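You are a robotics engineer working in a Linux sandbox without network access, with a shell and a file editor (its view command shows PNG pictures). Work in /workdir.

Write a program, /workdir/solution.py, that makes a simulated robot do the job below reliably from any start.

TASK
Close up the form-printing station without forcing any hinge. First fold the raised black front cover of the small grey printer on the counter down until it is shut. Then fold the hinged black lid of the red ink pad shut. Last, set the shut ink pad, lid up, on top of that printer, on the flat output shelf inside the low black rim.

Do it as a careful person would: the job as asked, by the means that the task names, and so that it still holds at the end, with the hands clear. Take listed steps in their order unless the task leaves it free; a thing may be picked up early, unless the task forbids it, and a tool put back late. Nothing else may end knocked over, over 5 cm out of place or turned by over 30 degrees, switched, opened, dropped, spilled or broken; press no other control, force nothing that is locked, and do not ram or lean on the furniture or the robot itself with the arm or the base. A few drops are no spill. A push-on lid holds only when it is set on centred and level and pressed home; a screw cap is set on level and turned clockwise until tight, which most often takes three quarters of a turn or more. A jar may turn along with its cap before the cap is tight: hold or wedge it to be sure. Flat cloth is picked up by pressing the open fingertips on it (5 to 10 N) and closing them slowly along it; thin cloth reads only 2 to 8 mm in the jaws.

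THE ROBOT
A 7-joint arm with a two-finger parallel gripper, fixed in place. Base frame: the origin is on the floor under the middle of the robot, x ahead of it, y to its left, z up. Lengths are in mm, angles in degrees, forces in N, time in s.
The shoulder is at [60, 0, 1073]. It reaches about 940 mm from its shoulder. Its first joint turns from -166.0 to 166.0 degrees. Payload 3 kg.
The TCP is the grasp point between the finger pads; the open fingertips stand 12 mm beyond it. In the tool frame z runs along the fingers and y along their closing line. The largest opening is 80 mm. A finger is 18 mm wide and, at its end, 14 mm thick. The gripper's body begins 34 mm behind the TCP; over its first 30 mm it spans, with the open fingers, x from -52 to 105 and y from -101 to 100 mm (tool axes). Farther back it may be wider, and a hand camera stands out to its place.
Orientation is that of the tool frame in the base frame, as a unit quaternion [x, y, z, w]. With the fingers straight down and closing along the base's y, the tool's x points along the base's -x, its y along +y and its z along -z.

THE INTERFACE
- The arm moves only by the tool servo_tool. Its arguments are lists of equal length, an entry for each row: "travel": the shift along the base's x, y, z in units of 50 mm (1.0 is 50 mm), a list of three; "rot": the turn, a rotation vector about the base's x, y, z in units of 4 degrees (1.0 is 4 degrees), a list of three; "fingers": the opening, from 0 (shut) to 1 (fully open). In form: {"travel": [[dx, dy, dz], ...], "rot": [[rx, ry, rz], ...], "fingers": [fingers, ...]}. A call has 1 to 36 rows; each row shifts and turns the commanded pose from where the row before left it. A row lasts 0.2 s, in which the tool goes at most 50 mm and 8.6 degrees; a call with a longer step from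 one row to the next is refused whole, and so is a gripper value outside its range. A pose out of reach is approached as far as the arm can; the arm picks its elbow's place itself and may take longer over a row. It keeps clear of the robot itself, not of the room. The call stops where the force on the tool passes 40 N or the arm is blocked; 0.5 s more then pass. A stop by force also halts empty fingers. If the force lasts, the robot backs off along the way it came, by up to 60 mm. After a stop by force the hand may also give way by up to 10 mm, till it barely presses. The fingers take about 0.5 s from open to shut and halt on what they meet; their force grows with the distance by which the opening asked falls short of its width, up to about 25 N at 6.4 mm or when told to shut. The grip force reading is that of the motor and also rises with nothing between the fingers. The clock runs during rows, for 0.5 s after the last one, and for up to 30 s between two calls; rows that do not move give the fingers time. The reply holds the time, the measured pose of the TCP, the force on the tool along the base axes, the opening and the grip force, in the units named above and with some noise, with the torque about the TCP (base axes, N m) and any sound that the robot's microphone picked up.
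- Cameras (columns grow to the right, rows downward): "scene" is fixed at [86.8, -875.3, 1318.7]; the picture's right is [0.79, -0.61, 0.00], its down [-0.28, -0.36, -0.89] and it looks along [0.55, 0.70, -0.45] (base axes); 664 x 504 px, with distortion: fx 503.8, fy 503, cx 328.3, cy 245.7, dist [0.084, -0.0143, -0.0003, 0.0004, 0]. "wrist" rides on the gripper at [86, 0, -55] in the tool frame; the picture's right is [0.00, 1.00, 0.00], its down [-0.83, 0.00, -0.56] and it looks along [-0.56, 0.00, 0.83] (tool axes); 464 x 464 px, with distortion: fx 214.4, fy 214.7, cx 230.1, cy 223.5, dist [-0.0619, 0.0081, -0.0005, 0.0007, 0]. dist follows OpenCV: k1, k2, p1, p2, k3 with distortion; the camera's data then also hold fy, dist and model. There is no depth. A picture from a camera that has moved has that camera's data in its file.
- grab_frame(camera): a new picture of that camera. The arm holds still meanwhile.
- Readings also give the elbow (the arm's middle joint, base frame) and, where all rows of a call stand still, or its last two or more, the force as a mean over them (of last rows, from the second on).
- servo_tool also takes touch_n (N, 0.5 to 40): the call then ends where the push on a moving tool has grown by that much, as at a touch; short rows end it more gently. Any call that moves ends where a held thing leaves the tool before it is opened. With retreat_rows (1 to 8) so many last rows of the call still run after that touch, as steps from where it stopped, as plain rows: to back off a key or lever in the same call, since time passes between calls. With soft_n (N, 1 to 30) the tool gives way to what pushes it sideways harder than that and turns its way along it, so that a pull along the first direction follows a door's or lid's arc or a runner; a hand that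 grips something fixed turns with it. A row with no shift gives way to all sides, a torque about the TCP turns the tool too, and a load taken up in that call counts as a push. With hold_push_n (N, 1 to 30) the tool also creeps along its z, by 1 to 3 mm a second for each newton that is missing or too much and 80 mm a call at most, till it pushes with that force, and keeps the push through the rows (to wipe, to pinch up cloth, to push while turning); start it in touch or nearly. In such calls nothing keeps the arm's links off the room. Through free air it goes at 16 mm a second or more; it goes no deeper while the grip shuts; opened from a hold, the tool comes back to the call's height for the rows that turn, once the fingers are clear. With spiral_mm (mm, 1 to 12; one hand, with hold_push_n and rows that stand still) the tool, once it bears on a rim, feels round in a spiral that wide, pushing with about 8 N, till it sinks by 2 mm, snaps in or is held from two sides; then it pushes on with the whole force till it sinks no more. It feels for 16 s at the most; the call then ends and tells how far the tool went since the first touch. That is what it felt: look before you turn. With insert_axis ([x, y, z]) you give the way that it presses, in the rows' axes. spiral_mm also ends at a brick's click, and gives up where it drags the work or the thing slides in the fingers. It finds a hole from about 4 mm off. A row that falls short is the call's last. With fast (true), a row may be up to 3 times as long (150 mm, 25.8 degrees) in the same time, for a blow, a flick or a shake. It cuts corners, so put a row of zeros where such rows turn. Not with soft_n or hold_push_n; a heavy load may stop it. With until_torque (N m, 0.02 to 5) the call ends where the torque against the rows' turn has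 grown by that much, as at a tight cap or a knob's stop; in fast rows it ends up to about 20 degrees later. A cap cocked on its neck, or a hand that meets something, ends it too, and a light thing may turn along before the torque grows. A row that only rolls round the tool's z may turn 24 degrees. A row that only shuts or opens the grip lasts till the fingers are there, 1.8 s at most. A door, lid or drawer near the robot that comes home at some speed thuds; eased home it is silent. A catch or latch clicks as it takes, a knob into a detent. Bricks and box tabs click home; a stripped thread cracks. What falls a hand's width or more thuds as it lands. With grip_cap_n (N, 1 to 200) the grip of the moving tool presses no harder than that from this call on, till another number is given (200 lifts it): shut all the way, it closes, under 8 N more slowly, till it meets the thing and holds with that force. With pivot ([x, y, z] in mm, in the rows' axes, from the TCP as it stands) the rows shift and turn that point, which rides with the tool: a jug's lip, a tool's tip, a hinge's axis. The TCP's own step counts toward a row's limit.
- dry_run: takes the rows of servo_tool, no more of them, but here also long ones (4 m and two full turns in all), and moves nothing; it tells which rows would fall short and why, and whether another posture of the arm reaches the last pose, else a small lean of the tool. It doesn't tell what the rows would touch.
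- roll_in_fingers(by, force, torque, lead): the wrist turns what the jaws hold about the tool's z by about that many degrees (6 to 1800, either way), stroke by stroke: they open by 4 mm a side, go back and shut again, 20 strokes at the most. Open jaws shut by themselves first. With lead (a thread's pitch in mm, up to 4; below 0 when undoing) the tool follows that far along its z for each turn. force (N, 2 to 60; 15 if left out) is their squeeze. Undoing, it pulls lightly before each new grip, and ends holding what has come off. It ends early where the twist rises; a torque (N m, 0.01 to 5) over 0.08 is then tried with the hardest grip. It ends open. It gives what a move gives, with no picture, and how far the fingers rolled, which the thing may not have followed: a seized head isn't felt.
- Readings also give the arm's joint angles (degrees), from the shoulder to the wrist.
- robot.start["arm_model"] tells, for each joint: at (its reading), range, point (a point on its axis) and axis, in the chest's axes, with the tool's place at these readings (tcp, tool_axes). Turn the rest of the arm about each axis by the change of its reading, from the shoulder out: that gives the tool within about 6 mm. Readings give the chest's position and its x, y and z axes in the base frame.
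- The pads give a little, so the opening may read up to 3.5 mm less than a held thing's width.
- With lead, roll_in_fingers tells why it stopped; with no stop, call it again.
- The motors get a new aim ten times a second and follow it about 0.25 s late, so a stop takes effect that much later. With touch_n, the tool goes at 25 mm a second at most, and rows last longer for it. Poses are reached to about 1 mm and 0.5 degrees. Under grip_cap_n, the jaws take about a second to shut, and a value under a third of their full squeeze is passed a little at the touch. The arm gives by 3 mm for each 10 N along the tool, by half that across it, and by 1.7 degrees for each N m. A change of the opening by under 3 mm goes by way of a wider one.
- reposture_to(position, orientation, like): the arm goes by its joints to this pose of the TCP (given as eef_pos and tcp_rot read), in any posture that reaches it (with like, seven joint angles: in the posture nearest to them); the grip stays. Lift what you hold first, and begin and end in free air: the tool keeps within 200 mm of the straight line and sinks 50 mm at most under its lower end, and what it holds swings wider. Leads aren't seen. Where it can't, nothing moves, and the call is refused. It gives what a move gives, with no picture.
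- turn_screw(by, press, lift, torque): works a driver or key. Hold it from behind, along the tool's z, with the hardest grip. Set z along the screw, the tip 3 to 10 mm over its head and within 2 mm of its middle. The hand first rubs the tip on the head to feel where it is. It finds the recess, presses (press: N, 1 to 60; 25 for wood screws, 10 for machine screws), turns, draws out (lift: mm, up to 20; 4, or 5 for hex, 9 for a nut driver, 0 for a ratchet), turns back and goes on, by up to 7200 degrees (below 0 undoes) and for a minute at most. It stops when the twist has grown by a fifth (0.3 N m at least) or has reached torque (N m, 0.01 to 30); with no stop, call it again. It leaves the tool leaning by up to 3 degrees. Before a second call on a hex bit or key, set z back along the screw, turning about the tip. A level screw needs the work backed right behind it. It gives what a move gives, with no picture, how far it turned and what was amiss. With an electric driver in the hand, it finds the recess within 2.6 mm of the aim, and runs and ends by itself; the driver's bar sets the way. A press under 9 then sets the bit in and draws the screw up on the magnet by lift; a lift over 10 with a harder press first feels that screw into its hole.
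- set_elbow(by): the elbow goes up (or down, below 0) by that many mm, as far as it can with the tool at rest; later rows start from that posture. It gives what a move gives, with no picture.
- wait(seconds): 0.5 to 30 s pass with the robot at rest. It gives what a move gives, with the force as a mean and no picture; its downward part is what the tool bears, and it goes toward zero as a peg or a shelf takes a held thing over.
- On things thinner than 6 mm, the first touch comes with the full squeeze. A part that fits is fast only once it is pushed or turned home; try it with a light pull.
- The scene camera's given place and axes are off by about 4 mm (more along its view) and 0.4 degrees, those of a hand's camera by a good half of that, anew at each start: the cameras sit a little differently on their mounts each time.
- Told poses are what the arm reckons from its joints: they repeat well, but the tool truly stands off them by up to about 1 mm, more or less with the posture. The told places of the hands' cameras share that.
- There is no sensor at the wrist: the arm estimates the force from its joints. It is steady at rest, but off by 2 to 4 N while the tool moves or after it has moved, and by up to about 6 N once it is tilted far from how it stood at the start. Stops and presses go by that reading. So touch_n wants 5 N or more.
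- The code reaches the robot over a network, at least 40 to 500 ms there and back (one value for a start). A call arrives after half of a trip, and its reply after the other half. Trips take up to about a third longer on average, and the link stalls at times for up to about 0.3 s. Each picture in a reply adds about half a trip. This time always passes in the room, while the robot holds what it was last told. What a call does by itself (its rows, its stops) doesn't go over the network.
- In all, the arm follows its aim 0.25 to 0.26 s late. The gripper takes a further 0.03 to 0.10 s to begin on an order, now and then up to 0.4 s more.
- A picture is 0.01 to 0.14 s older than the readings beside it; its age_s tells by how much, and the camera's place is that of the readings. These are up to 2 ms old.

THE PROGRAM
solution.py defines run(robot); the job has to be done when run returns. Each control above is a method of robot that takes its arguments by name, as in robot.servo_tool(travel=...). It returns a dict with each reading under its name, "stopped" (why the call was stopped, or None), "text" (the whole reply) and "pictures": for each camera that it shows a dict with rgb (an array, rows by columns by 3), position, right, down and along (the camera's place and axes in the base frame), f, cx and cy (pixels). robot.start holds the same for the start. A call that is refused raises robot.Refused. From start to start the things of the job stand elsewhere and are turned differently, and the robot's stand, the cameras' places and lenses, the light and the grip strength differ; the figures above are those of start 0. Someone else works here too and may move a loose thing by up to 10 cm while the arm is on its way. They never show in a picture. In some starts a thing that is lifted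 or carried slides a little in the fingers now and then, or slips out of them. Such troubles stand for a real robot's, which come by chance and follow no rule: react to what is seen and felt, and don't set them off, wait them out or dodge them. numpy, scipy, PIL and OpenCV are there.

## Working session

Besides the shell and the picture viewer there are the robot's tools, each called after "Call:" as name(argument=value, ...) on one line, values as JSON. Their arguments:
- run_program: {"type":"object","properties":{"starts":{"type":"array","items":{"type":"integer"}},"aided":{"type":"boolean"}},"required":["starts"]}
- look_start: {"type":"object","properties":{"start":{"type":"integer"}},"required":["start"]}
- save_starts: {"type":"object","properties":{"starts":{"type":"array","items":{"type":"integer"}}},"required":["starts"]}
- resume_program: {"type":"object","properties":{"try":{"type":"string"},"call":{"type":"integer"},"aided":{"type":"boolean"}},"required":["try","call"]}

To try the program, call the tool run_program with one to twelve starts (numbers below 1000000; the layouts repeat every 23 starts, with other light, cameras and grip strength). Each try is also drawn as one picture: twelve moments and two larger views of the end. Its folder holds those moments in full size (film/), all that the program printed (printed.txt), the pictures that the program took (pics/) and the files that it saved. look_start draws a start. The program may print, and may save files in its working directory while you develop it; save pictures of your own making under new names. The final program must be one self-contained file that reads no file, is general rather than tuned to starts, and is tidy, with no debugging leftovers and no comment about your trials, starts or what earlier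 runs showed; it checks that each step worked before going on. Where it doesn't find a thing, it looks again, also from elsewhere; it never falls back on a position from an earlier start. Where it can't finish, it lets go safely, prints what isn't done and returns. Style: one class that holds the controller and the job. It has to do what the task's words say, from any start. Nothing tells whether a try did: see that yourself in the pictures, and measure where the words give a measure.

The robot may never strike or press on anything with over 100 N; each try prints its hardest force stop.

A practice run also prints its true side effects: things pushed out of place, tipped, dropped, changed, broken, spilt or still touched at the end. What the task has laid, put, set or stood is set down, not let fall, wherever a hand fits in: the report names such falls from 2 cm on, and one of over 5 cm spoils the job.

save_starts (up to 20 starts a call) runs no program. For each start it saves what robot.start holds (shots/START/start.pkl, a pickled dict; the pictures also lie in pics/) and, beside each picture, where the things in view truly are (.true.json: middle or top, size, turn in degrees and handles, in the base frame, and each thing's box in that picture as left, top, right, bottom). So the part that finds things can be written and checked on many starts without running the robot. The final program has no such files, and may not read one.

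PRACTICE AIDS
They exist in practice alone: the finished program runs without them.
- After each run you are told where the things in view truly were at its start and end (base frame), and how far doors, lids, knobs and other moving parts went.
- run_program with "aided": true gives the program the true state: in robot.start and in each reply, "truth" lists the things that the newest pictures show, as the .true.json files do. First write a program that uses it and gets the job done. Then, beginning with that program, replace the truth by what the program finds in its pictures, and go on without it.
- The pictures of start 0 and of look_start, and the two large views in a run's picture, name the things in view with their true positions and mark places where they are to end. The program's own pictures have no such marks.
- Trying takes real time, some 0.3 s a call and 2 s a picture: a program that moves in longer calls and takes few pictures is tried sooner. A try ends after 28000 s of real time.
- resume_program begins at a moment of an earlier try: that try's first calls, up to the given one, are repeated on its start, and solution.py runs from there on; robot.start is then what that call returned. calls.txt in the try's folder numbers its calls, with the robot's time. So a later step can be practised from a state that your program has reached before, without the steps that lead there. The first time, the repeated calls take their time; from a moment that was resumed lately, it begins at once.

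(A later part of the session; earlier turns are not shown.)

```bash
cd /workdir && ls && wc -l sol.py dbg.py && cat sol.py | sed -n 1,420p
```

```text
a.txt
b.txt
ba.pkl
ba.py
base_exp.py
dbg.py
exp.py
kin.py
lib.py
pics
pv.py
runs
shots
sol.py
solution.py
start0
t1.py
t10.py
t11.py
t2.py
t3.py
t4.py
t5.py
t6.py
t7.py
t8.py
t9.py
t_plan.py
t_pr.py
tab.py
v
  822 sol.py
   53 dbg.py
  875 total
"""Close up the form-printing station: shut the printer's cover, shut the ink pad, shelve the pad.

Lengths are in mm and angles in degrees. Once the printer has been found, all geometry is in the
station frame: its origin is on the floor under the middle of the cover's hinge, x points out of
the printer's front, y away from the counter's edge and z up. A pose is (position, rotation matrix),
a box is (middle, rotation matrix, half sizes) and a path is a list of poses, one for each row.
"""
import itertools

import cv2
import numpy as np
from scipy.ndimage import map_coordinates
from scipy.spatial.transform import Rotation

X, Y, UP = np.eye(3)
COUNTER_Z, SHELF_Z = 760.0, 931.0
SHELF_LOW, SHELF_HIGH = np.array([-190, -118]), np.array([-82, 118])
PAD_HALF = np.array([55.0, 36.0, 8.0])
OPEN = 80.0

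# Boxes are listed by two opposite corners.
# Where the middle of the ink pad's underside may be: on the free counter, or on the printer.
FREE_COUNTER = ((104, -170, COUNTER_Z), (340, 0, COUNTER_Z))
PRINTER_TOP = ((-190, -180, SHELF_Z), (0, 120, SHELF_Z))
# The open pad's tray and felt in its own frame (the hinge is toward y), and its lid from the hinge.
TRAY, FELT = ((-55, -36, 0), (55, 36, 7.5)), ((-50.6, -31.5, 7.5), (50.6, 31.5, 10.2))
LID = ((0.5, -54.6, 0.2), (71.5, 54.6, 8))
# Dark marks on the printer's top: the paper slot and the rim's faces that look toward the robot.
MARKS = [((-77.5, -155, 930.8), (-72.5, 155, 931)), ((-191, -125, 931), (-115, -124.8, 942)),
         ((-191, 121, 931), (-115, 121.2, 942)), ((-189.7, -121, 931), (-189.5, 121, 953))]
# What the fingertips may work on: the counter and the printer's body.
SURFACES = [((-260, -168, 700), (1500, 260, 760)), ((-196, -178, 760), (-8, 200, 931))]
# What nothing may touch: the printer's tray, cheek and rim, the paper stack and its top sheets,
# the dishes with their food, the copier and the wall.
OBSTACLES = [((0, -150, 783), (121, 175, 820)), ((0, -179, 760), (84, -151, 832)),
             ((-195, -125, 931), (-190, 125, 954)), ((-195, -125, 931), (-115, -121, 943)),
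             ((133, 6, 760), (416, 240, 1055)), ((280, 0, 890), (416, 240, 1055)), ((120, -26, 980), (280, 240, 1030)),
             ((311, -115, 760), (440, 10, 788)), ((322, -150, 760), (440, 10, 792)),
             ((340, -220, 760), (440, 10, 800)), ((331, -115, 760), (440, 10, 813)),
             ((346, -185, 760), (1500, 260, 815)), ((-950, -480, 0), (-295, 260, 1035)),
             ((-1000, 245, 0), (1500, 300, 2000))]
# The hand in the tool frame: body, upper body, connectors, side box, camera stalk and camera.
HAND = [((-23, -101, -62), (23, 101, -34)), ((-31, -102, -108), (31, 102, -62)),
        ((-36, -95, -150), (36, 95, -108)), ((-52, -21, -90), (-25, 21, -45)),
        ((31, -5, -97), (78, 5, -68)), ((76, -14, -81), (108, 14, -47))]
CAMERA = np.array([86.0, 0.0, -54.0])
# One finger in the tool frame, with y counted outward from its pad: tip, middle and root.
FINGER = [((-8.5, 0, -10), (8.5, 13.5, 12)), ((-9.5, 2, -22), (9.5, 21, -10)),
          ((-11, 8, -34), (11, 27, -22))]
# Two edges of a finger's dark pad that the wrist camera sees against the light finger.
FINGER_EDGES = [((9.7, 8.8, 8), (9.7, 8.9, -4.3)), ((7.7, 7.6, -6.4), (-5.3, 7.6, -6.4))]
WRIST_BACK, WRIST_ASIDE, WRIST_REACH = 207.0, 88.0, 700.0


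class StationCloser:
    def __init__(self, robot):
        self.robot = robot
        self.reading = robot.start
        self.origin, self.axes = np.zeros(3), np.eye(3)
        self.mount = None
        self.gap = OPEN
        self.surfaces, self.obstacles = [], []
        self.cover_angle = None
        self.pad = None
        self.held = None
        self.hand_points = self.skin([self.box(*corners) for corners in HAND], 15)

    # ------------------------------------------------------------------ geometry

    @staticmethod
    def turn(axis, angle):
        return Rotation.from_rotvec(np.multiply.outer(angle, axis), degrees=True).as_matrix()

    @staticmethod
    def box(low, high):
        low, high = np.array(low, float), np.array(high, float)
        return (low + high) / 2, np.eye(3), (high - low) / 2

    @staticmethod
    def placed(boxes, position, rotation):
        return [(position + rotation @ middle, rotation @ axes, half) for middle, axes, half in boxes]

    @staticmethod
    def skin(boxes, spacing):
        """Points spread over the boxes' faces."""
        points = []
        for middle, axes, half in boxes:
            grid = np.array(list(itertools.product(*[np.linspace(-1, 1, int(2 * h / spacing) + 2) for h in half])))
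            points.append(middle + (grid[(abs(grid) == 1).any(1)] * half) @ axes.T)
        return np.concatenate(points)

    @staticmethod
    def distance(points, boxes):
        """Signed distance from each point to the nearest box."""
        nearest = np.full(points.shape[:-1], 1000, np.float32)
        flat = points.reshape(-1, 3).T.astype(np.float32)
        for middle, axes, half in boxes:
            beyond = abs(np.float32(axes.T) @ flat - np.float32(middle @ axes)[:, None]) - np.float32(half)[:, None]
            signed = np.sqrt((np.maximum(beyond, 0) ** 2).sum(0)) + np.minimum(beyond.max(0), 0)
            nearest = np.minimum(nearest, signed.reshape(nearest.shape))
        return nearest

    def tool(self, spin, lean=(0, 0)):
        """Fingers down with the camera toward `spin`; the wrist leans by `lean` toward x and y."""
        return self.turn([-lean[1], lean[0], 0], 1) @ self.turn(UP, spin) @ np.diag([1.0, -1.0, -1.0])

    def finger_boxes(self, gap):
        boxes = [self.box(*corners) for corners in FINGER]
        return [((middle + Y * gap / 2) * [1, side, 1], axes, half)
                for middle, axes, half in boxes for side in (-1, 1)]

    def cover(self):
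        """A flap: its hinge, its axes when shut (outward, along the hinge, off its face) and its panel."""
        return dict(hinge=921 * UP, axes=self.turn(Y, 62.4), panel=self.box((3, -149, -1), (104, 149, 3)))

    def lid(self, pad):
        axes = self.turn(UP, pad["yaw"])
        return dict(hinge=pad["foot"] + axes @ [0, 37, 8], axes=axes @ self.turn(UP, -90),
                    panel=self.box(*LID))

    def flap_box(self, flap, angle):
        return self.placed([flap["panel"]], flap["hinge"], flap["axes"] @ self.turn(-Y, angle))[0]

    def cover_boxes(self):
        return [] if self.cover_angle is None else [self.flap_box(self.cover(), self.cover_angle)]

    def pad_boxes(self, pad):
        if not pad:
            return []
        axes = self.turn(UP, pad["yaw"])
        if pad["angle"] == 0:
            return [(pad["foot"] + UP * PAD_HALF[2], axes, PAD_HALF)]
        base = self.placed([self.box(*FELT), self.box(*TRAY)], pad["foot"], axes)
        return [*base, self.flap_box(self.lid(pad), pad["angle"])]

    def movables(self):
        """The cover and the ink pad, as they were last known to stand."""
        return self.cover_boxes() + self.pad_boxes(self.pad)

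    # ------------------------------------------------------------------ planning

    def clearance(self, poses, gap, movables, touching=False, held=()):
        """Room around the hand at each pose; `touching` lets the fingers meet what they work on."""
        positions = np.array([pose[0] for pose in poses])[:, None]
        rotations = np.array([pose[1].T for pose in poses])
        fingers = positions + self.skin([*self.finger_boxes(gap), *held], 24) @ rotations
        wrist = positions + np.outer([-150, -200, -245], UP) @ rotations
        everything = self.obstacles + self.surfaces + movables
        return np.min([self.distance(positions + self.hand_points @ rotations, everything).min(1),
                       self.distance(wrist, everything).min(1) - 46,
                       self.distance(fingers, self.obstacles if touching else everything).min(1)], 0)

    def arm(self, joints):
        """The tool's pose, and each joint's point and axis, at these joint angles."""
        model = self.robot.start["arm_model"]
        rotation = self.axes.T @ np.transpose(self.robot.start["chest axes"])
        shift = self.axes.T @ (np.array(self.robot.start["chest position"]) - self.origin)
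        turns = Rotation.from_rotvec(np.array(model["axis"]) * (joints - model["at"])[:, None], degrees=True)
        points, axes = [], []
        for point, axis, turn in zip(model["point"], model["axis"], turns.as_matrix()):
            points.append(shift + rotation @ point)
            axes.append(rotation @ axis)
            rotation = rotation @ turn
            shift = points[-1] - rotation @ point
        return shift + rotation @ model["tcp"], rotation @ np.transpose(model["tool_axes"]), np.array(points), np.array(axes)

    def rehearse(self, joints, path, check_room=True):
        """The joint angles after following a path, or None where the arm can't or would brush something."""
        low, high = np.transpose(self.robot.start["arm_model"]["range"])
        links = []
        for position, rotation in path:
            for _ in range(2):
                tcp, frame, points, axes = self.arm(joints)
                jacobian = np.vstack([np.cross(axes, tcp - points).T / 300, axes.T])
                error = np.r_[(position - tcp) / 300, Rotation.from_matrix(rotation @ frame.T).as_rotvec()]
                step = jacobian.T @ np.linalg.solve(jacobian @ jacobian.T + 1e-4 * np.eye(6), error)
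                joints = joints + np.degrees(step)
            stretched = np.linalg.norm(points[4] - points[0]) > WRIST_REACH + 10
            if stretched or abs(error).max() > 0.03 or (joints < low + 5).any() or (joints > high - 5).any():
                return None
            links.append([*np.linspace(points[4], points[3], 5), points[4] + 25 * axes[5], points[4] - 25 * axes[5]])
        if check_room and self.distance(np.array(links), self.obstacles + self.surfaces).min() < 68:
            return None
        return joints

    def stretch(self, pose):
        """About how far the wrist must be from the shoulder to hold this pose."""
        shoulder = self.arm(self.joints())[2][0]
        span = pose[1].T @ (pose[0] - WRIST_BACK * pose[1][:, 2] - shoulder)
        return np.hypot(np.hypot(*span[:2]) - WRIST_ASIDE, span[2])

    def line(self, start, goal, step, long_way=False):
        """Rows of at most `step` from one pose to another; the tool may roll the long way round."""
        change = start[1].T @ goal[1]
        swing = np.cross(UP, change[:, 2])
        swing *= np.degrees(np.arccos(np.clip(change[2, 2], -1, 1))) / max(np.linalg.norm(swing), 1e-9)
        rest = self.turn(swing, -1) @ change
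        roll = np.degrees(np.arctan2(rest[1, 0], rest[0, 0]))
        roll -= np.copysign(360, roll) * long_way
        rows = max(np.linalg.norm(goal[0] - start[0]) / step, np.linalg.norm([*swing, roll]) / min(7, step / 2))
        shares = np.linspace(0, 1, int(rows) + 2)[1:]
        return list(zip(start[0] + np.outer(shares, goal[0] - start[0]),
                        start[1] @ self.turn(swing, shares) @ self.turn(UP, roll * shares)))

    def chain(self, poses, step):
        return [pose for start, goal in zip(poses, poses[1:]) for pose in self.line(start, goal, step)]

    def route(self, joints, start, goal, gap, held=()):
        """The shortest clear way between two poses: (path, joint angles at its end), or None."""
        step = 20 if held else 30
        for long_way in (False, True):
            if self.rehearse(joints, self.line(start, goal, step, long_way), False) is not None:
                break
        else:
            return None
        edges, heights = (np.inf, -70, -100, -130, -170, -220), (0, 900, 950, 1000, 1050, 1110)
        ways = {tuple((x, min(y, edge), z + share * max(height - z, 0))
                      for (x, y, z), share in ((start[0], rise), (start[0], 1), (goal[0], 1), (goal[0], fall)))
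                for edge, height, rise, fall in itertools.product(edges, heights, (0.15, 1), (0.15, 1))}
        boxes = self.cover_boxes() + ([] if held else self.pad_boxes(self.pad))
        ends = self.clearance([start, goal], gap, boxes, held=held)
        legs = {}

        def leg(*corners):
            """The rows between two corners if they keep their distance; corners are (place, which end's turn)."""
            if corners not in legs:
                first, last = ((np.array(place), (start, goal)[end][1]) for place, end in corners)
                rolls = corners[0][1] != corners[1][1]
                rows = self.line(first, last, step if rolls else 0.7 * step, long_way and rolls)
                away = np.linalg.norm(np.array([row[0] for row in rows])[:, None] - [start[0], goal[0]], axis=2)
                wanted = np.minimum((ends + 0.12 * away).min(1), 18) - 2
                legs[corners] = rows if (self.clearance(rows, gap, boxes, held=held) >= wanted).all() else None
            return legs[corners]

        for way in sorted(ways, key=lambda way: np.linalg.norm(np.diff([start[0], *way, goal[0]], axis=0), axis=1).sum()):
            corners = list(zip([tuple(start[0]), *way, tuple(goal[0])], (0, 0, 0, 1, 1, 1)))
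            pairs = [pair for pair in zip(corners, corners[1:]) if pair[0] != pair[1]]
            if all(leg(*pair) for pair in pairs):
                path = [row for pair in pairs for row in leg(*pair) + leg(*pair)[-1:]]
                after = self.rehearse(joints, path)
                if after is not None:
                    return path, after
        return None

    def first_workable(self, options, gap):
        """The first option whose poses the arm can get to and go through, with the way there."""
        for option in itertools.islice(options, 40):
            poses = option["poses"]
            way = self.route(self.joints(), self.pose(), poses[0], gap)
            if way and self.rehearse(way[1], self.chain([poses[0], *poses], 25)) is not None:
                return dict(option, way=way[0])
        return None

    @staticmethod
    def backed(pose, length):
        return pose[0] - length * pose[1][:, 2], pose[1]

    def roll_cost(self, rotation):
        return 0.5 * (1 - rotation[:, 0] @ self.pose()[1][:, 0])

    # ------------------------------------------------------------------ moving

    def pose(self):
        return (self.axes.T @ (np.array(self.reading["eef_pos"]) - self.origin),
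                self.axes.T @ Rotation.from_quat(self.reading["tcp_rot"]).as_matrix())

    def joints(self):
        return np.array(self.reading["joint angles"])

    def follow(self, path, rest=1, **options):
        """Move along a path and settle; tells why the robot stopped early, if it did."""
        poses = [self.pose(), *path, *path[-1:] * rest]
        travel = np.diff([pose[0] for pose in poses], axis=0) @ self.axes.T / 50
        turns = Rotation.from_matrix([b[1] @ a[1].T for a, b in zip(poses, poses[1:])])
        rot = turns.as_rotvec(degrees=True) @ self.axes.T / 4
        for rows in np.array_split(np.arange(len(travel)), -(-len(travel) // 36)):
            self.reading = self.robot.servo_tool(travel=travel[rows].tolist(), rot=rot[rows].tolist(),
                                                 fingers=[self.gap / OPEN] * len(rows), **options)
            if self.reading["stopped"]:
                return self.reading["stopped"]
        return None

    def move(self, goal, step, **options):
        return self.follow(self.line(self.pose(), goal, step), **options)

    def shift(self, offset, step, **options):
        position, rotation = self.pose()
        return self.move((position + offset, rotation), step, **options)

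    def set_gap(self, gap):
        if gap != self.gap:
            self.gap = gap
            self.follow([self.pose()], rest=3)

    # ------------------------------------------------------------------ pictures

    def view(self, picture, mounted=True):
        """A picture with its camera's pose, the hand in front of it, and its light and red channels."""
        rgb = cv2.GaussianBlur(picture["rgb"].astype(np.float32), (0, 0), 0.6)
        position, rotation = self.pose()
        if mounted:
            place, axes = position + rotation @ self.mount[0], self.mount[1] @ rotation.T
        else:
            place = self.axes.T @ (picture["position"] - self.origin)
            axes = np.array([picture["right"], picture["down"], picture["along"]]) @ self.axes
        hand = [*self.finger_boxes(self.reading["finger_gap"]), self.box(*HAND[0])]
        hand = self.placed([(middle, turn, half + 2) for middle, turn, half in hand], position, rotation)
        return dict(picture, place=place, axes=axes, hand=hand, light=np.log(rgb[..., 1] + 40),
                    red=2 * np.clip(rgb[..., 0] - 1.4 * rgb[..., 1:].max(-1), 0, None) / (rgb[..., 0] + 30))

    def snap(self):
        return self.view(self.robot.grab_frame(camera="wrist")["pictures"]["wrist"])

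    def look(self, target, eye, spins=range(0, 360, 30)):
        """Bring the wrist camera to `eye` and take a picture of `target`; None if it can't get there."""
        ray = (target - eye) / np.linalg.norm(target - eye)
        lean = -ray[:2] / max(np.hypot(*ray[:2]), 1e-9) * np.degrees(np.arccos(-ray[2]))
        rotations = sorted((self.tool(spin, lean) @ self.turn(Y, 18) for spin in spins), key=self.roll_cost)
        poses = [(eye - rotation @ CAMERA, rotation) for rotation in rotations]
        room = self.clearance(poses, self.gap, self.movables())
        plan = self.first_workable((dict(poses=[pose]) for pose, free in zip(poses, room) if free > 18), self.gap)
        if not plan or self.follow(plan["way"], rest=2):
            return None
        return self.snap()

    @staticmethod
    def project(view, points):
        seen = (points - view["place"]) @ view["axes"].T
        x, y = np.moveaxis(seen[..., :2] / np.maximum(seen[..., 2:], 1e-3), -1, 0).clip(-2, 2)
        k1, k2, p1, p2, k3 = view["dist"]
        r = x * x + y * y
        scale = 1 + r * (k1 + r * (k2 + r * k3))
        return np.stack([view["cx"] + view["f"] * (x * scale + 2 * p1 * x * y + p2 * (r + 2 * x * x)),
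                         view["cy"] + view["fy"] * (y * scale + 2 * p2 * x * y + p1 * (r + 2 * y * y))], -1)

    @staticmethod
    def sample(image, pixels):
        return map_coordinates(image, [pixels[..., 1], pixels[..., 0]], order=1, mode="nearest")

    def visible(self, view, points, screens=()):
        """Which points are in the picture and hidden neither by the hand nor by the given boxes."""
        pixels = self.project(view, points)
        seen = ((pixels > 2) & (pixels < np.array(view["light"].shape[::-1]) - 3)).all(-1)
        for middle, axes, half in [*view["hand"], *screens]:
            eye, ray = (view["place"] - middle) @ axes, (points - view["place"]) @ axes + 1e-9
            ends = np.stack([(-half - eye) / ray, (half - eye) / ray])
            enters, leaves = ends.min(0).max(-1), ends.max(0).min(-1)
            seen &= (enters > leaves) | (leaves < 0) | (enters > 1)
        return seen

    def scan(self, view, channel, area, step, yaws, rate):
        """Rate every place and heading in a level box, seen from above: (score, place, yaw), best first."""
        centre, _, half = area
        count = int((np.linalg.norm(half) + 70) / step)
        steps = np.arange(-count, count + 1) * step
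        offsets = np.stack([*np.meshgrid(steps, steps), np.zeros((len(steps),) * 2)], -1)
        seen = self.visible(view, centre + offsets)
        allowed = (seen & (abs(offsets) <= half).all(-1)).astype(np.uint8)
        if not allowed.any():
            return []
        plane = self.sample(view[channel], self.project(view, centre + offsets))
        plane[~seen] = np.median(plane[seen])
        found = []
        for yaw in yaws:
            warp = cv2.getRotationMatrix2D((count, count), float(yaw), 1)
            rating = rate(cv2.warpAffine(plane, warp, plane.shape, borderMode=cv2.BORDER_REPLICATE))
            _, score, _, (column, row) = cv2.minMaxLoc(rating, cv2.warpAffine(allowed, warp, plane.shape))
            found.append((score, centre + self.turn(UP, yaw) @ [column - count, row - count, 0] * step, float(yaw)))
        return sorted(found, key=lambda entry: -entry[0])

    def edges(self, view, boxes, screens=(), glossy=False):
        """The visible pieces of the boxes' outline: (points, outward directions in the picture, doubt).

        Doubt is what an edge counts that shows the wrong way round. Glossy boxes may be lighter than
        what lies behind them, and they also show the edges between their faces.
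        """
        points, normals, doubts = [np.zeros((0, 4, 3))], [np.zeros((0, 4, 2))], []
        for index, (middle, axes, half) in enumerate(boxes):
            eye = (view["place"] - middle) @ axes
            others = [*boxes[:index], *boxes[index + 1:], *screens]
            for k, a, b in itertools.product(range(3), (-1, 1), (-1, 1)):
                i, j = (k + 1) % 3, (k + 2) % 3
                faces = int(a * eye[i] > half[i]) + int(b * eye[j] > half[j])
                if not 1 <= faces <= 1 + glossy or half[k] < 5:
                    continue
                count = 4 * int(np.clip(half[k] / 8, 1, 9))
                along = ((np.arange(count).reshape(-1, 4, 1) + 0.5) * 2 / count - 1) * half[k]
                edge = middle + a * half[i] * axes[:, i] + b * half[j] * axes[:, j] + along * axes[:, k]
                out = np.cross(axes[:, k], edge[0, 0] - view["place"])
                out *= np.sign(out @ (edge[0, 0] - middle)) / np.linalg.norm(out)
                edge = edge[self.visible(view, edge + 2 * out, others).all(1)]
                pixels = self.project(view, edge)
                normal = (self.project(view, edge + axes[:, k]) - pixels)[..., ::-1] * [1, -1]
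                normal *= np.sign((normal * (self.project(view, edge + out) - pixels)).sum(-1, keepdims=True))
                points.append(edge)
                normals.append(normal / (np.linalg.norm(normal, axis=-1, keepdims=True) + 1e-9))
                doubts += [faces / 2 if glossy else -1] * len(edge)
        return np.concatenate(points), np.concatenate(normals), np.array(doubts)

    def contrast(self, view, channel, points, normals, doubts, reach):
        """How much darker, or redder, the picture is just inside each piece of edge than just outside."""
        pixels = self.project(view, points)
        outside, inside = (self.sample(view[channel], pixels + side * reach * normals).mean(-1) for side in (1, -1))
        step = outside - inside if channel == "light" else inside - outside
        return np.maximum(step, -doubts * step)

    def align(self, view, outlines, pivot, span, turn_span, plane=np.eye(3)):
        """Shift and turn outlines in a plane onto the picture's edges: (shift, turn, share that fits)."""
        if sum(len(outline[1]) for outline in outlines) < 4:
            return np.zeros(3), 0.0, 0.0
        moves = np.array(list(itertools.product(np.linspace(-1, 1, 7), repeat=3))) * [span, span, turn_span]
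        pixel = np.linalg.norm(pivot - view["place"]) / view["f"]
        best = np.zeros(3)
        for scale in (1, 0.5, 0.25, 0.1, 0.04):
            trials = best + moves * scale
            turns = self.turn(-plane[:, 2], trials[:, 2])[:, None]
            pivots = pivot + (trials[:, :2] @ plane[:, :2].T)[:, None, None]
            reach = max(1.3, 0.3 * span * scale / pixel)
            steps = np.hstack([self.contrast(view, channel, (points - pivot) @ turns + pivots, *rest, reach)
                               for channel, points, *rest in outlines])
```

```bash
cd /workdir && sed -n 420,830p sol.py
```

```text
                               for channel, points, *rest in outlines])
            index = np.tanh(steps / 0.5).sum(1).argmax()
            best = trials[index]
        plain = np.hstack([outline[3] for outline in outlines]) < 1
        return plane[:, :2] @ best[:2], best[2], float((steps[index, plain] > 0.1).sum() / max(plain.sum(), 4))

    # ------------------------------------------------------------------ finding things

    def calibrate_camera(self):
        """Find where the wrist camera really sits, by the edges of the open fingers' dark pads."""
        view = self.view(self.robot.start["pictures"]["wrist"], mounted=False)
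        position, rotation = self.pose()
        edges = np.array([np.linspace(*ends, 12) for ends in FINGER_EDGES]) + Y * self.reading["finger_gap"] / 2
        points = position + np.concatenate([edges * [1, -1, 1], edges]).reshape(-1, 1, 3) @ rotation.T
        outward = np.repeat([[[-1, 0]], [[1, 0]]], len(points) // 2, 0)
        moves = np.array(list(itertools.product(np.linspace(-1, 1, 9), repeat=3)))
        best = np.zeros(3)
        for span in (10, 5, 2.5, 1.2, 0.6):
            trials = best + span * moves
            steps = self.contrast(view, "light", points - trials[:, None, None], outward, -1, max(1, span / 2))
            best = trials[np.tanh(steps / 0.5).sum(1).argmax()]
        self.mount = (view["place"] + best - position) @ rotation, view["axes"] @ rotation

    def fit_printer(self, view, origin, yaw, span):
        """Refine a guess at the station frame: (share of the marks that fits, origin, yaw)."""
        middle = np.array([-100, 0, SHELF_Z])
        for span in (span, 5):
            marks = self.placed([self.box(*corners) for corners in MARKS], origin, self.turn(UP, yaw))
            pivot = origin + self.turn(UP, yaw) @ middle
            shift, turn, share = self.align(view, [("light", *self.edges(view, marks))], pivot, span, span / 4)
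            yaw += turn
            origin = pivot + shift - self.turn(UP, yaw) @ middle
        return share, origin, yaw

    def spot_printer(self, view, radius):
        """Search for the long dark slot in a plain light top, with the dark front beside it."""
        def rate(plane):
            groove = np.minimum(np.roll(plane, 2, 1), np.roll(plane, -2, 1)) - plane
            slot = cv2.blur(cv2.dilate(groove, np.ones((1, 3))).clip(0, 0.2), (1, 77)) / 0.2
            shade = cv2.blur(plane, (11, 61))
            front = (np.roll(shade, -9, 1) - np.roll(shade, -30, 1)).clip(0, 0.5) / 0.5
            rough = cv2.blur(abs(plane - np.roll(plane, 1, 1)).clip(0, 0.2), (5, 51)) / 0.2
            return slot * front - np.roll(rough, 6, 1) - np.roll(rough, -6, 1)

        base = -self.axes.T @ self.origin
        area = self.box((-radius, -radius, SHELF_Z), (radius, radius, SHELF_Z))
        slots = [(slot, yaw) for _, slot, yaw in self.scan(view, "light", area, 4, range(0, 360, 3), rate)
                 if (slot - base) @ self.turn(UP, yaw)[:, 1] > 300]
        fits = [self.fit_printer(view, slot - self.turn(UP, yaw) @ [-75, along, SHELF_Z], yaw, 20)
                for slot, yaw in slots[:3] for along in (-60, -30, 0, 30, 60)]
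        return max(fits, key=lambda fit: fit[0], default=(0, None, None))

    def set_frame(self, origin, yaw):
        """Take a pose given in the present frame as the station frame."""
        self.origin, self.axes = self.origin + self.axes @ origin, self.axes @ self.turn(UP, yaw)
        cover = self.cover()
        front = self.placed([self.box((-8, -179, -60), (100, 200, -1))], cover["hinge"], cover["axes"])
        self.surfaces = [self.box(*corners) for corners in SURFACES] + front
        self.obstacles = [self.box(*corners) for corners in OBSTACLES]

    def overviews(self):
        """The start's pictures, then pictures from high up, outward from where the scene camera looks."""
        scene = self.robot.start["pictures"]["scene"]
        yield from [self.view(self.robot.start["pictures"]["wrist"]), self.view(scene, mounted=False)]
        aim = scene["position"] + scene["along"] * (850 - scene["position"][2]) / scene["along"][2]
        for aside in (0, 40, -40, 80, -80):
            heading = np.degrees(np.arctan2(aim[1], aim[0])) + aside
            out = self.turn(UP, heading) @ X
            view = self.look(750 * out + 850 * UP, 450 * out + 1280 * UP, [heading + 180])
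            if view:
                yield view

    def find_station(self):
        self.calibrate_camera()
        for overview in self.overviews():
            share, origin, yaw = self.spot_printer(overview, 1000)
            if share < 0.6:
                continue
            self.set_frame(origin, yaw)
            self.set_gap(0)
            for eye in ([-20, -200, 1180], [-70, -260, 1170]):
                view = self.look(np.array([-20, -70, SHELF_Z]), np.array(eye, float), [-90])
                if not view:
                    continue
                share, origin, yaw = self.spot_printer(view, 220)
                if share > 0.75 and np.linalg.norm(origin) < 120:
                    self.set_frame(origin, yaw)
                    return
            self.origin, self.axes = np.zeros(3), np.eye(3)
            self.surfaces, self.obstacles = [], []
        raise RuntimeError("the printer wasn't found")

    def flap_angle(self, view, flap, angles, screens=()):
        """The angle at which a flap's edges stand out most: (their strength, that angle)."""
        def strength(angle):
            steps = self.contrast(view, "light", *self.edges(view, [self.flap_box(flap, angle)], screens, True), 1.5)
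            return (np.tanh(steps / 0.25) - 0.3).sum()

        return max((strength(angle), float(angle)) for angle in angles)

    def fit_pad(self, view, pad, span):
        """Refine a guess at the ink pad's place; `share` tells how much of its outline the picture shows."""
        for span in (span, 3):
            boxes = self.pad_boxes(pad)
            if pad["angle"] == 0:
                outlines = [("light", *self.edges(view, boxes, self.cover_boxes(), True))]
            else:
                outlines = [("red", *self.edges(view, boxes[:1], boxes[2:] + self.cover_boxes()))]
            shift, turn, share = self.align(view, outlines, pad["foot"], span, 0.8 * span)
            pad = dict(pad, foot=pad["foot"] + shift, yaw=pad["yaw"] + turn, share=share)
        return pad

    def spot_pad(self, view, area):
        """Search a level area for the open pad's red felt, or else for the shut pad's oblong top."""
        def red(plane):
            return cv2.blur(plane, (51, 31))

        def oblong(plane):
            sides = []
            for axis, half, length in ((0, 18, (45, 1)), (1, 27, (1, 29))):
                step = cv2.blur(np.roll(plane, 2, axis) - np.roll(plane, -2, axis), length)
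                sides += [np.roll(np.tanh(np.maximum(way * step, -0.4 * way * step) / 0.3), way * half, axis)
                          for way in (1, -1)]
            rough = cv2.blur(abs(cv2.Laplacian(plane, -1)), (47, 29))
            return np.mean(sides, 0) + np.min(sides, 0) - 10 * rough

        middle, axes, half = self.box(*area)
        fits = []
        for score, felt, yaw in self.scan(view, "red", (middle + 10 * UP, axes, half), 2, range(0, 180, 4), red)[:1]:
            for side in (0, 180) if score > 0.08 else ():
                pad = dict(foot=felt - 10 * UP, yaw=yaw + side, angle=90)
                for span, angles in ((14, np.arange(8, 179, 3)), (6, np.arange(8, 179, 2)), (3, None)):
                    pad = self.fit_pad(view, pad, span)
                    angles = pad["angle"] + np.arange(-3, 3.1, 0.5) if angles is None else angles
                    strength, pad["angle"] = self.flap_angle(view, self.lid(pad), angles, self.pad_boxes(pad)[:2])
                fits.append((strength + 20 * pad["share"], pad))
        if not fits:
            for _, top, yaw in self.scan(view, "light", (middle + 16 * UP, axes, half), 2, range(0, 180, 4), oblong)[:3]:
                pad = self.fit_pad(view, dict(foot=top - 16 * UP, yaw=yaw, angle=0), 6)
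                fits.append((pad["share"], pad))
        return max(fits, key=lambda fit: fit[0])[1] if fits else None

    def find_pad(self, area=FREE_COUNTER):
        """Look at the ink pad from above, and from other sides until its outline is plain."""
        around = self.box(*area)[0]
        for eye in ([0, -65, 240], [-50, -130, 210], [70, -120, 210], [0, -90, 330]):
            view = self.look(around, around + eye)
            pad = view and self.spot_pad(view, area)
            if pad and pad["share"] > 0.7:
                self.pad = pad
                return pad
        return None

    def pad_stayed(self, tolerance):
        """Look once more from close by, in case the pad was moved while the arm came."""
        pad = self.fit_pad(self.snap(), self.pad, 8)
        moved = np.linalg.norm(pad["foot"] - self.pad["foot"]) + abs(pad["yaw"] - self.pad["yaw"])
        return pad if pad["share"] > 0.5 and moved < tolerance else None

    # ------------------------------------------------------------------ folding a flap

    def fingertip_on(self, flap, angle, radius, offset, rotations):
        """Poses at which the shut fingers rest on a flap's outer face, their tip coming this near the hinge."""
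        axes = flap["axes"] @ self.turn(-Y, angle)
        length, _, face = flap["panel"][0] + flap["panel"][2]
        frames = np.transpose(rotations, (0, 2, 1)) @ axes
        points = self.skin(self.finger_boxes(0), 6)
        outward = radius - (points[points[:, 2] > 11] @ frames)[..., 0].min(1)
        points = points @ frames
        depth = np.where(points[..., 0] + outward[:, None] < length + 1, -points[..., 2], -np.inf).max(1)
        local = np.column_stack([outward, offset - 10 * frames[:, 2, 1], face + depth])
        return list(zip(flap["hinge"] + local @ axes.T, rotations))

    def fold_options(self, flap, angles, radii, offsets, others):
        """Ways to push a flap through `angles` with the shut fingertips, the roomiest and plainest first."""
        leans = np.array([(0, 0)] + [size * self.turn(UP, toward)[:2, 0] for size in (12, 24, 35, 45)
                                     for toward in range(0, 360, 45)])
        spins = np.arange(0, 360, 15)
        rotations = np.array([self.tool(spin, lean) for spin in spins for lean in leans])
        ranked = []
        for offset, dislike in offsets:
            worth, choice = [], []
            for end in (0, -1):
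                poses = self.fingertip_on(flap, angles[end], radii[end], offset, rotations)
                room = self.clearance(poses, 0, [*others, self.flap_box(flap, angles[end])], touching=True)
                if end == 0:
                    room = np.minimum(room, self.clearance([self.backed(pose, 35) for pose in poses], 0, others))
                pushing = -rotations[:, :, 2] @ (flap["axes"] @ self.turn(-Y, angles[end]))[:, 2]
                value = np.minimum(room, 16) - 20 * np.clip(0.75 - pushing, 0, None) * (end == -1)
                value = value.reshape(len(spins), -1) - 0.12 * np.hypot(*leans.T)
                worth.append(value.max(1))
                choice.append(leans[value.argmax(1)])
            ranked += [(min(a, b) + 0.3 * max(a, b) - dislike - self.roll_cost(self.tool(spin)), offset, spin, first, last)
                       for spin, a, b, first, last in zip(spins, *worth, *choice)]
        for _, offset, spin, first, last in sorted(ranked, key=lambda entry: -entry[0]):
            poses, room = [], []
            for angle, radius, lean in zip(angles, radii, np.linspace(first, last, len(angles))):
                poses += self.fingertip_on(flap, angle, radius, offset, self.tool(spin, lean)[None])
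                room += [*self.clearance(poses[-1:], 0, [*others, self.flap_box(flap, angle)], touching=True)]
            hover = self.backed(poses[0], 35)
            room += [*self.clearance(self.line(hover, poses[0], 15) + [hover], 0, others, touching=True)]
            if min(room) > 4:
                yield dict(poses=[hover, *poses], room=min(room), how=(offset, spin, first, last))

    def fold(self, flap, plan, slack):
        """Push the flap along its arc and ease it home; true if it stopped where a shut flap does."""
        hover, *arc, shut = plan["poses"]
        off_face = flap["axes"][:, 2]
        near = (shut[0] + 5 * off_face, shut[1])
        if self.move(arc[0], 5, touch_n=8):
            self.move(hover, 15)
            return False
        home = False
        if not self.follow(self.chain([*arc, near], 5), touch_n=9):
            touched = self.move((shut[0] - 7 * off_face, shut[1]), 0.7, rest=0, touch_n=5)
            home = bool(touched) and (self.pose()[0] - shut[0]) @ off_face < slack
        self.shift(25 * off_face - 25 * self.pose()[1][:, 2], 12)
        return home

    def shut_cover(self):
        cover = self.cover()
        self.set_gap(0)
        angles = np.linspace(115, 0, 13)
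        for _ in range(3):
            self.cover_angle = 100
            options = self.fold_options(cover, angles, [66] * len(angles), [(-110, 0)], [])
            plan = self.first_workable(options, 0)
            if plan and not self.follow(plan["way"]) and self.fold(cover, plan, 4):
                self.cover_angle = 0
                return
        raise RuntimeError("the printer's cover wouldn't shut")

    def shut_lid(self):
        self.set_gap(0)
        for _ in range(5):
            pad = self.find_pad()
            if not pad:
                raise RuntimeError("the ink pad wasn't found")
            lid = self.lid(pad)
            angles = np.linspace(pad["angle"] + 4, 0, 13)
            radii = np.interp(angles, [0, 45, 105], [44, 46, 64])
            offsets = [(0, 0), (-30, 4), (30, 4)]
            plan = self.first_workable(self.fold_options(lid, angles, radii, offsets, self.cover_boxes()), 0)
            if not plan:
                raise RuntimeError("there is no room to reach behind the ink pad's lid")
            if not self.follow(plan["way"], rest=2) and self.pad_stayed(7) and self.fold(lid, plan, 2):
                self.pad = dict(pad, angle=0)
                return
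        raise RuntimeError("the ink pad's lid wouldn't shut")

    # ------------------------------------------------------------------ shelving the pad

    def grips(self):
        """Grips across the pad's width, in its own frame, each with a place on the shelf that it can reach."""
        grips = []
        for side, tilt, along in itertools.product((0, 180), range(-30, 31, 5), (-20, 0, 20)):
            rotation = self.tool(side) @ self.turn(Y, tilt)
            position = np.array([along, 0, 1.5 + 12 * abs(rotation[2, 2]) + 8.5 * abs(rotation[2, 0])])
            for y, yaw in itertools.product((0, -25, -48), (90, -90)):
                spot = (np.array([-127, y, SHELF_Z]), self.turn(UP, yaw))
                pose = (spot[0] + spot[1] @ position, spot[1] @ rotation)
                if self.stretch(pose) < WRIST_REACH and self.clearance([pose], OPEN, [], touching=True)[0] > 1:
                    dislike = 0.1 * abs(tilt) + 0.12 * abs(along) + 0.05 * abs(y)
                    grips.append(dict(position=position, rotation=rotation, spot=spot, release=pose, dislike=dislike))
        return grips

    def grasps(self, grips, pad):
        """The grips as poses on this pad, with their room and worth, best first."""
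        axes = self.turn(UP, pad["yaw"])
        poses = [(pad["foot"] + axes @ grip["position"], axes @ grip["rotation"]) for grip in grips]
        rooms = self.clearance(poses, OPEN, self.cover_boxes(), touching=True)
        return sorted((dict(grip, poses=[self.backed(pose, 45), pose], room=room, worth=min(room, 12) - grip["dislike"])
                       for grip, pose, room in zip(grips, poses, rooms)), key=lambda grasp: -grasp["worth"])

    def pad_in_hand(self, grip):
        return self.placed([(UP * PAD_HALF[2] - grip["position"], np.eye(3), PAD_HALF)], np.zeros(3), grip["rotation"].T)

    def plan_grasp(self, grips, pad):
        """The best grasp from which the arm can also carry the pad to the shelf."""
        for grasp in [grasp for grasp in self.grasps(grips, pad) if grasp["room"] > 5][:20]:
            hover, pose = grasp["poses"]
            way = self.route(self.joints(), self.pose(), hover, OPEN)
            lifted, above = ((p[0] + 40 * UP, p[1]) for p in (pose, grasp["release"]))
            joints = way and self.rehearse(way[1], self.chain([hover, pose, lifted], 25))
            carry = joints is not None and self.route(joints, lifted, above, OPEN, self.pad_in_hand(grasp))
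            if carry and self.rehearse(carry[1], self.line(above, grasp["release"], 25)) is not None:
                return dict(grasp, way=way[0])
        return None

    def slide_pad(self, grips, pad):
        """Press a fingertip on the shut pad and slide it to where the hand has room to grasp it."""
        def worth(foot):
            best = max(self.grasps(grips, dict(pad, foot=foot)), key=lambda grasp: min(grasp["room"], 16) - 0.3 * grasp["dislike"])
            return min(best["room"], 16) - 0.3 * best["dislike"] - 0.03 * np.linalg.norm(foot - pad["foot"])

        feet = [np.array([x, y, COUNTER_Z]) for x in range(202, 251, 6) for y in range(-128, -87, 8)]
        travel = max(feet, key=worth) - pad["foot"]
        tip = self.skin(self.finger_boxes(0), 30)
        options = []
        for lean, spin in itertools.product((0, -12, -24), range(0, 360, 15)):
            rotation = self.tool(spin, (0, lean))
            points = tip @ rotation.T
            pose = (pad["foot"] + 2 * PAD_HALF[2] * UP - points[points[:, 2] < points[:, 2].min() + 1].mean(0), rotation)
            stops = [(pose[0] + 25 * UP, pose[1]), pose, (pose[0] + travel, pose[1])]
            room = self.clearance(stops, 0, self.movables(), touching=True).min()
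            if room > 5:
                options.append(dict(poses=stops, worth=min(room, 16) - 40 * (1 + pose[1][2, 2]) - self.roll_cost(pose[1])))
        self.set_gap(0)
        plan = self.first_workable(sorted(options, key=lambda option: -option["worth"]), 0)
        if not plan:
            raise RuntimeError("there is no room to reach the ink pad")
        if self.follow(plan["way"], rest=2) or not self.pad_stayed(10):
            return
        position, rotation = plan["poses"][1]
        if not self.move((position + 4 * UP, rotation), 5, touch_n=8) and self.shift(-10 * UP, 0.8, rest=0, touch_n=5):
            self.shift(travel, 5, hold_push_n=7)
            self.pad = dict(pad, foot=pad["foot"] + travel)
        self.shift(35 * UP, 12)

    def holding(self):
        return abs(self.reading["finger_gap"] - 2 * PAD_HALF[1]) < 5

    def pick_up(self, grasp):
        self.set_gap(OPEN)
        if self.follow(grasp["way"], rest=2):
            return False
        pad = self.pad_stayed(8)
        if not pad:
            return False
        axes = self.turn(UP, pad["yaw"])
        pose = (pad["foot"] + axes @ grasp["position"], axes @ grasp["rotation"])
        self.move(self.backed(pose, 26), 10)
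        self.move(pose, 3, touch_n=7)
        if self.pose()[0][2] - pose[0][2] < 3:
            self.set_gap(0)
            if self.holding():
                self.held, self.pad = self.pad_in_hand(grasp), None
                self.shift(40 * UP, 10)
                return True
            self.set_gap(OPEN)
        self.move(self.backed(self.pose(), 45), 12)
        return False

    def carry(self, goal):
        for _ in range(3):
            way = self.holding() and self.route(self.joints(), self.pose(), goal, OPEN, self.held)
            if way and not self.follow(way[0], rest=2):
                break
        return self.holding() and np.linalg.norm(self.pose()[0] - goal[0]) < 8

    def set_down(self, pose):
        """Lower the pad until the surface bears it, let go and back off."""
        if not self.move((pose[0] + 8 * UP, pose[1]), 5, touch_n=7):
            self.shift(-16 * UP, 1, rest=0, touch_n=5)
        self.set_gap(OPEN)
        self.held = None
        self.shift(20 * UP, 7)
        self.move(self.backed(self.pose(), 35), 15)

    def on_shelf(self, pad):
        corners = self.skin(self.pad_boxes(pad), 200)[:, :2]
        return pad["angle"] == 0 and (corners > SHELF_LOW).all() and (corners < SHELF_HIGH).all()

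    def shelve_pad(self):
        grips = self.grips()
        for _ in range(7):
            pad = self.find_pad()
            if not pad:
                raise RuntimeError("the ink pad wasn't found")
            if pad["angle"] > 0:
                self.shut_lid()
                continue
            grasp = self.plan_grasp(grips, pad)
            if not grasp:
                self.slide_pad(grips, pad)
            elif self.pick_up(grasp):
                release = grasp["release"]
                if self.carry((release[0] + 40 * UP, release[1])):
                    self.snap()
                    self.set_down(release)
                    pad = self.find_pad(PRINTER_TOP)
                    if pad and self.on_shelf(pad):
                        return
                    raise RuntimeError("the ink pad isn't seen inside the rim")
                raise RuntimeError("the ink pad was lost")
        raise RuntimeError("the ink pad couldn't be picked up")

    # ------------------------------------------------------------------ the job

    def work(self):
        steps = [("find the printer", self.find_station), ("shut the printer's cover", self.shut_cover),
                 ("shut the ink pad", self.shut_lid), ("set the ink pad on the shelf", self.shelve_pad)]
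        for index, (_, step) in enumerate(steps):
            try:
                step()
            except (RuntimeError, self.robot.Refused) as trouble:
                print(f"Stopped: {trouble}. Not done: {'; '.join(name for name, _ in steps[index:])}.")
                return
        print("Done: the cover and the ink pad are shut, and the pad lies on the output shelf.")


def run(robot):
    StationCloser(robot).work()
```

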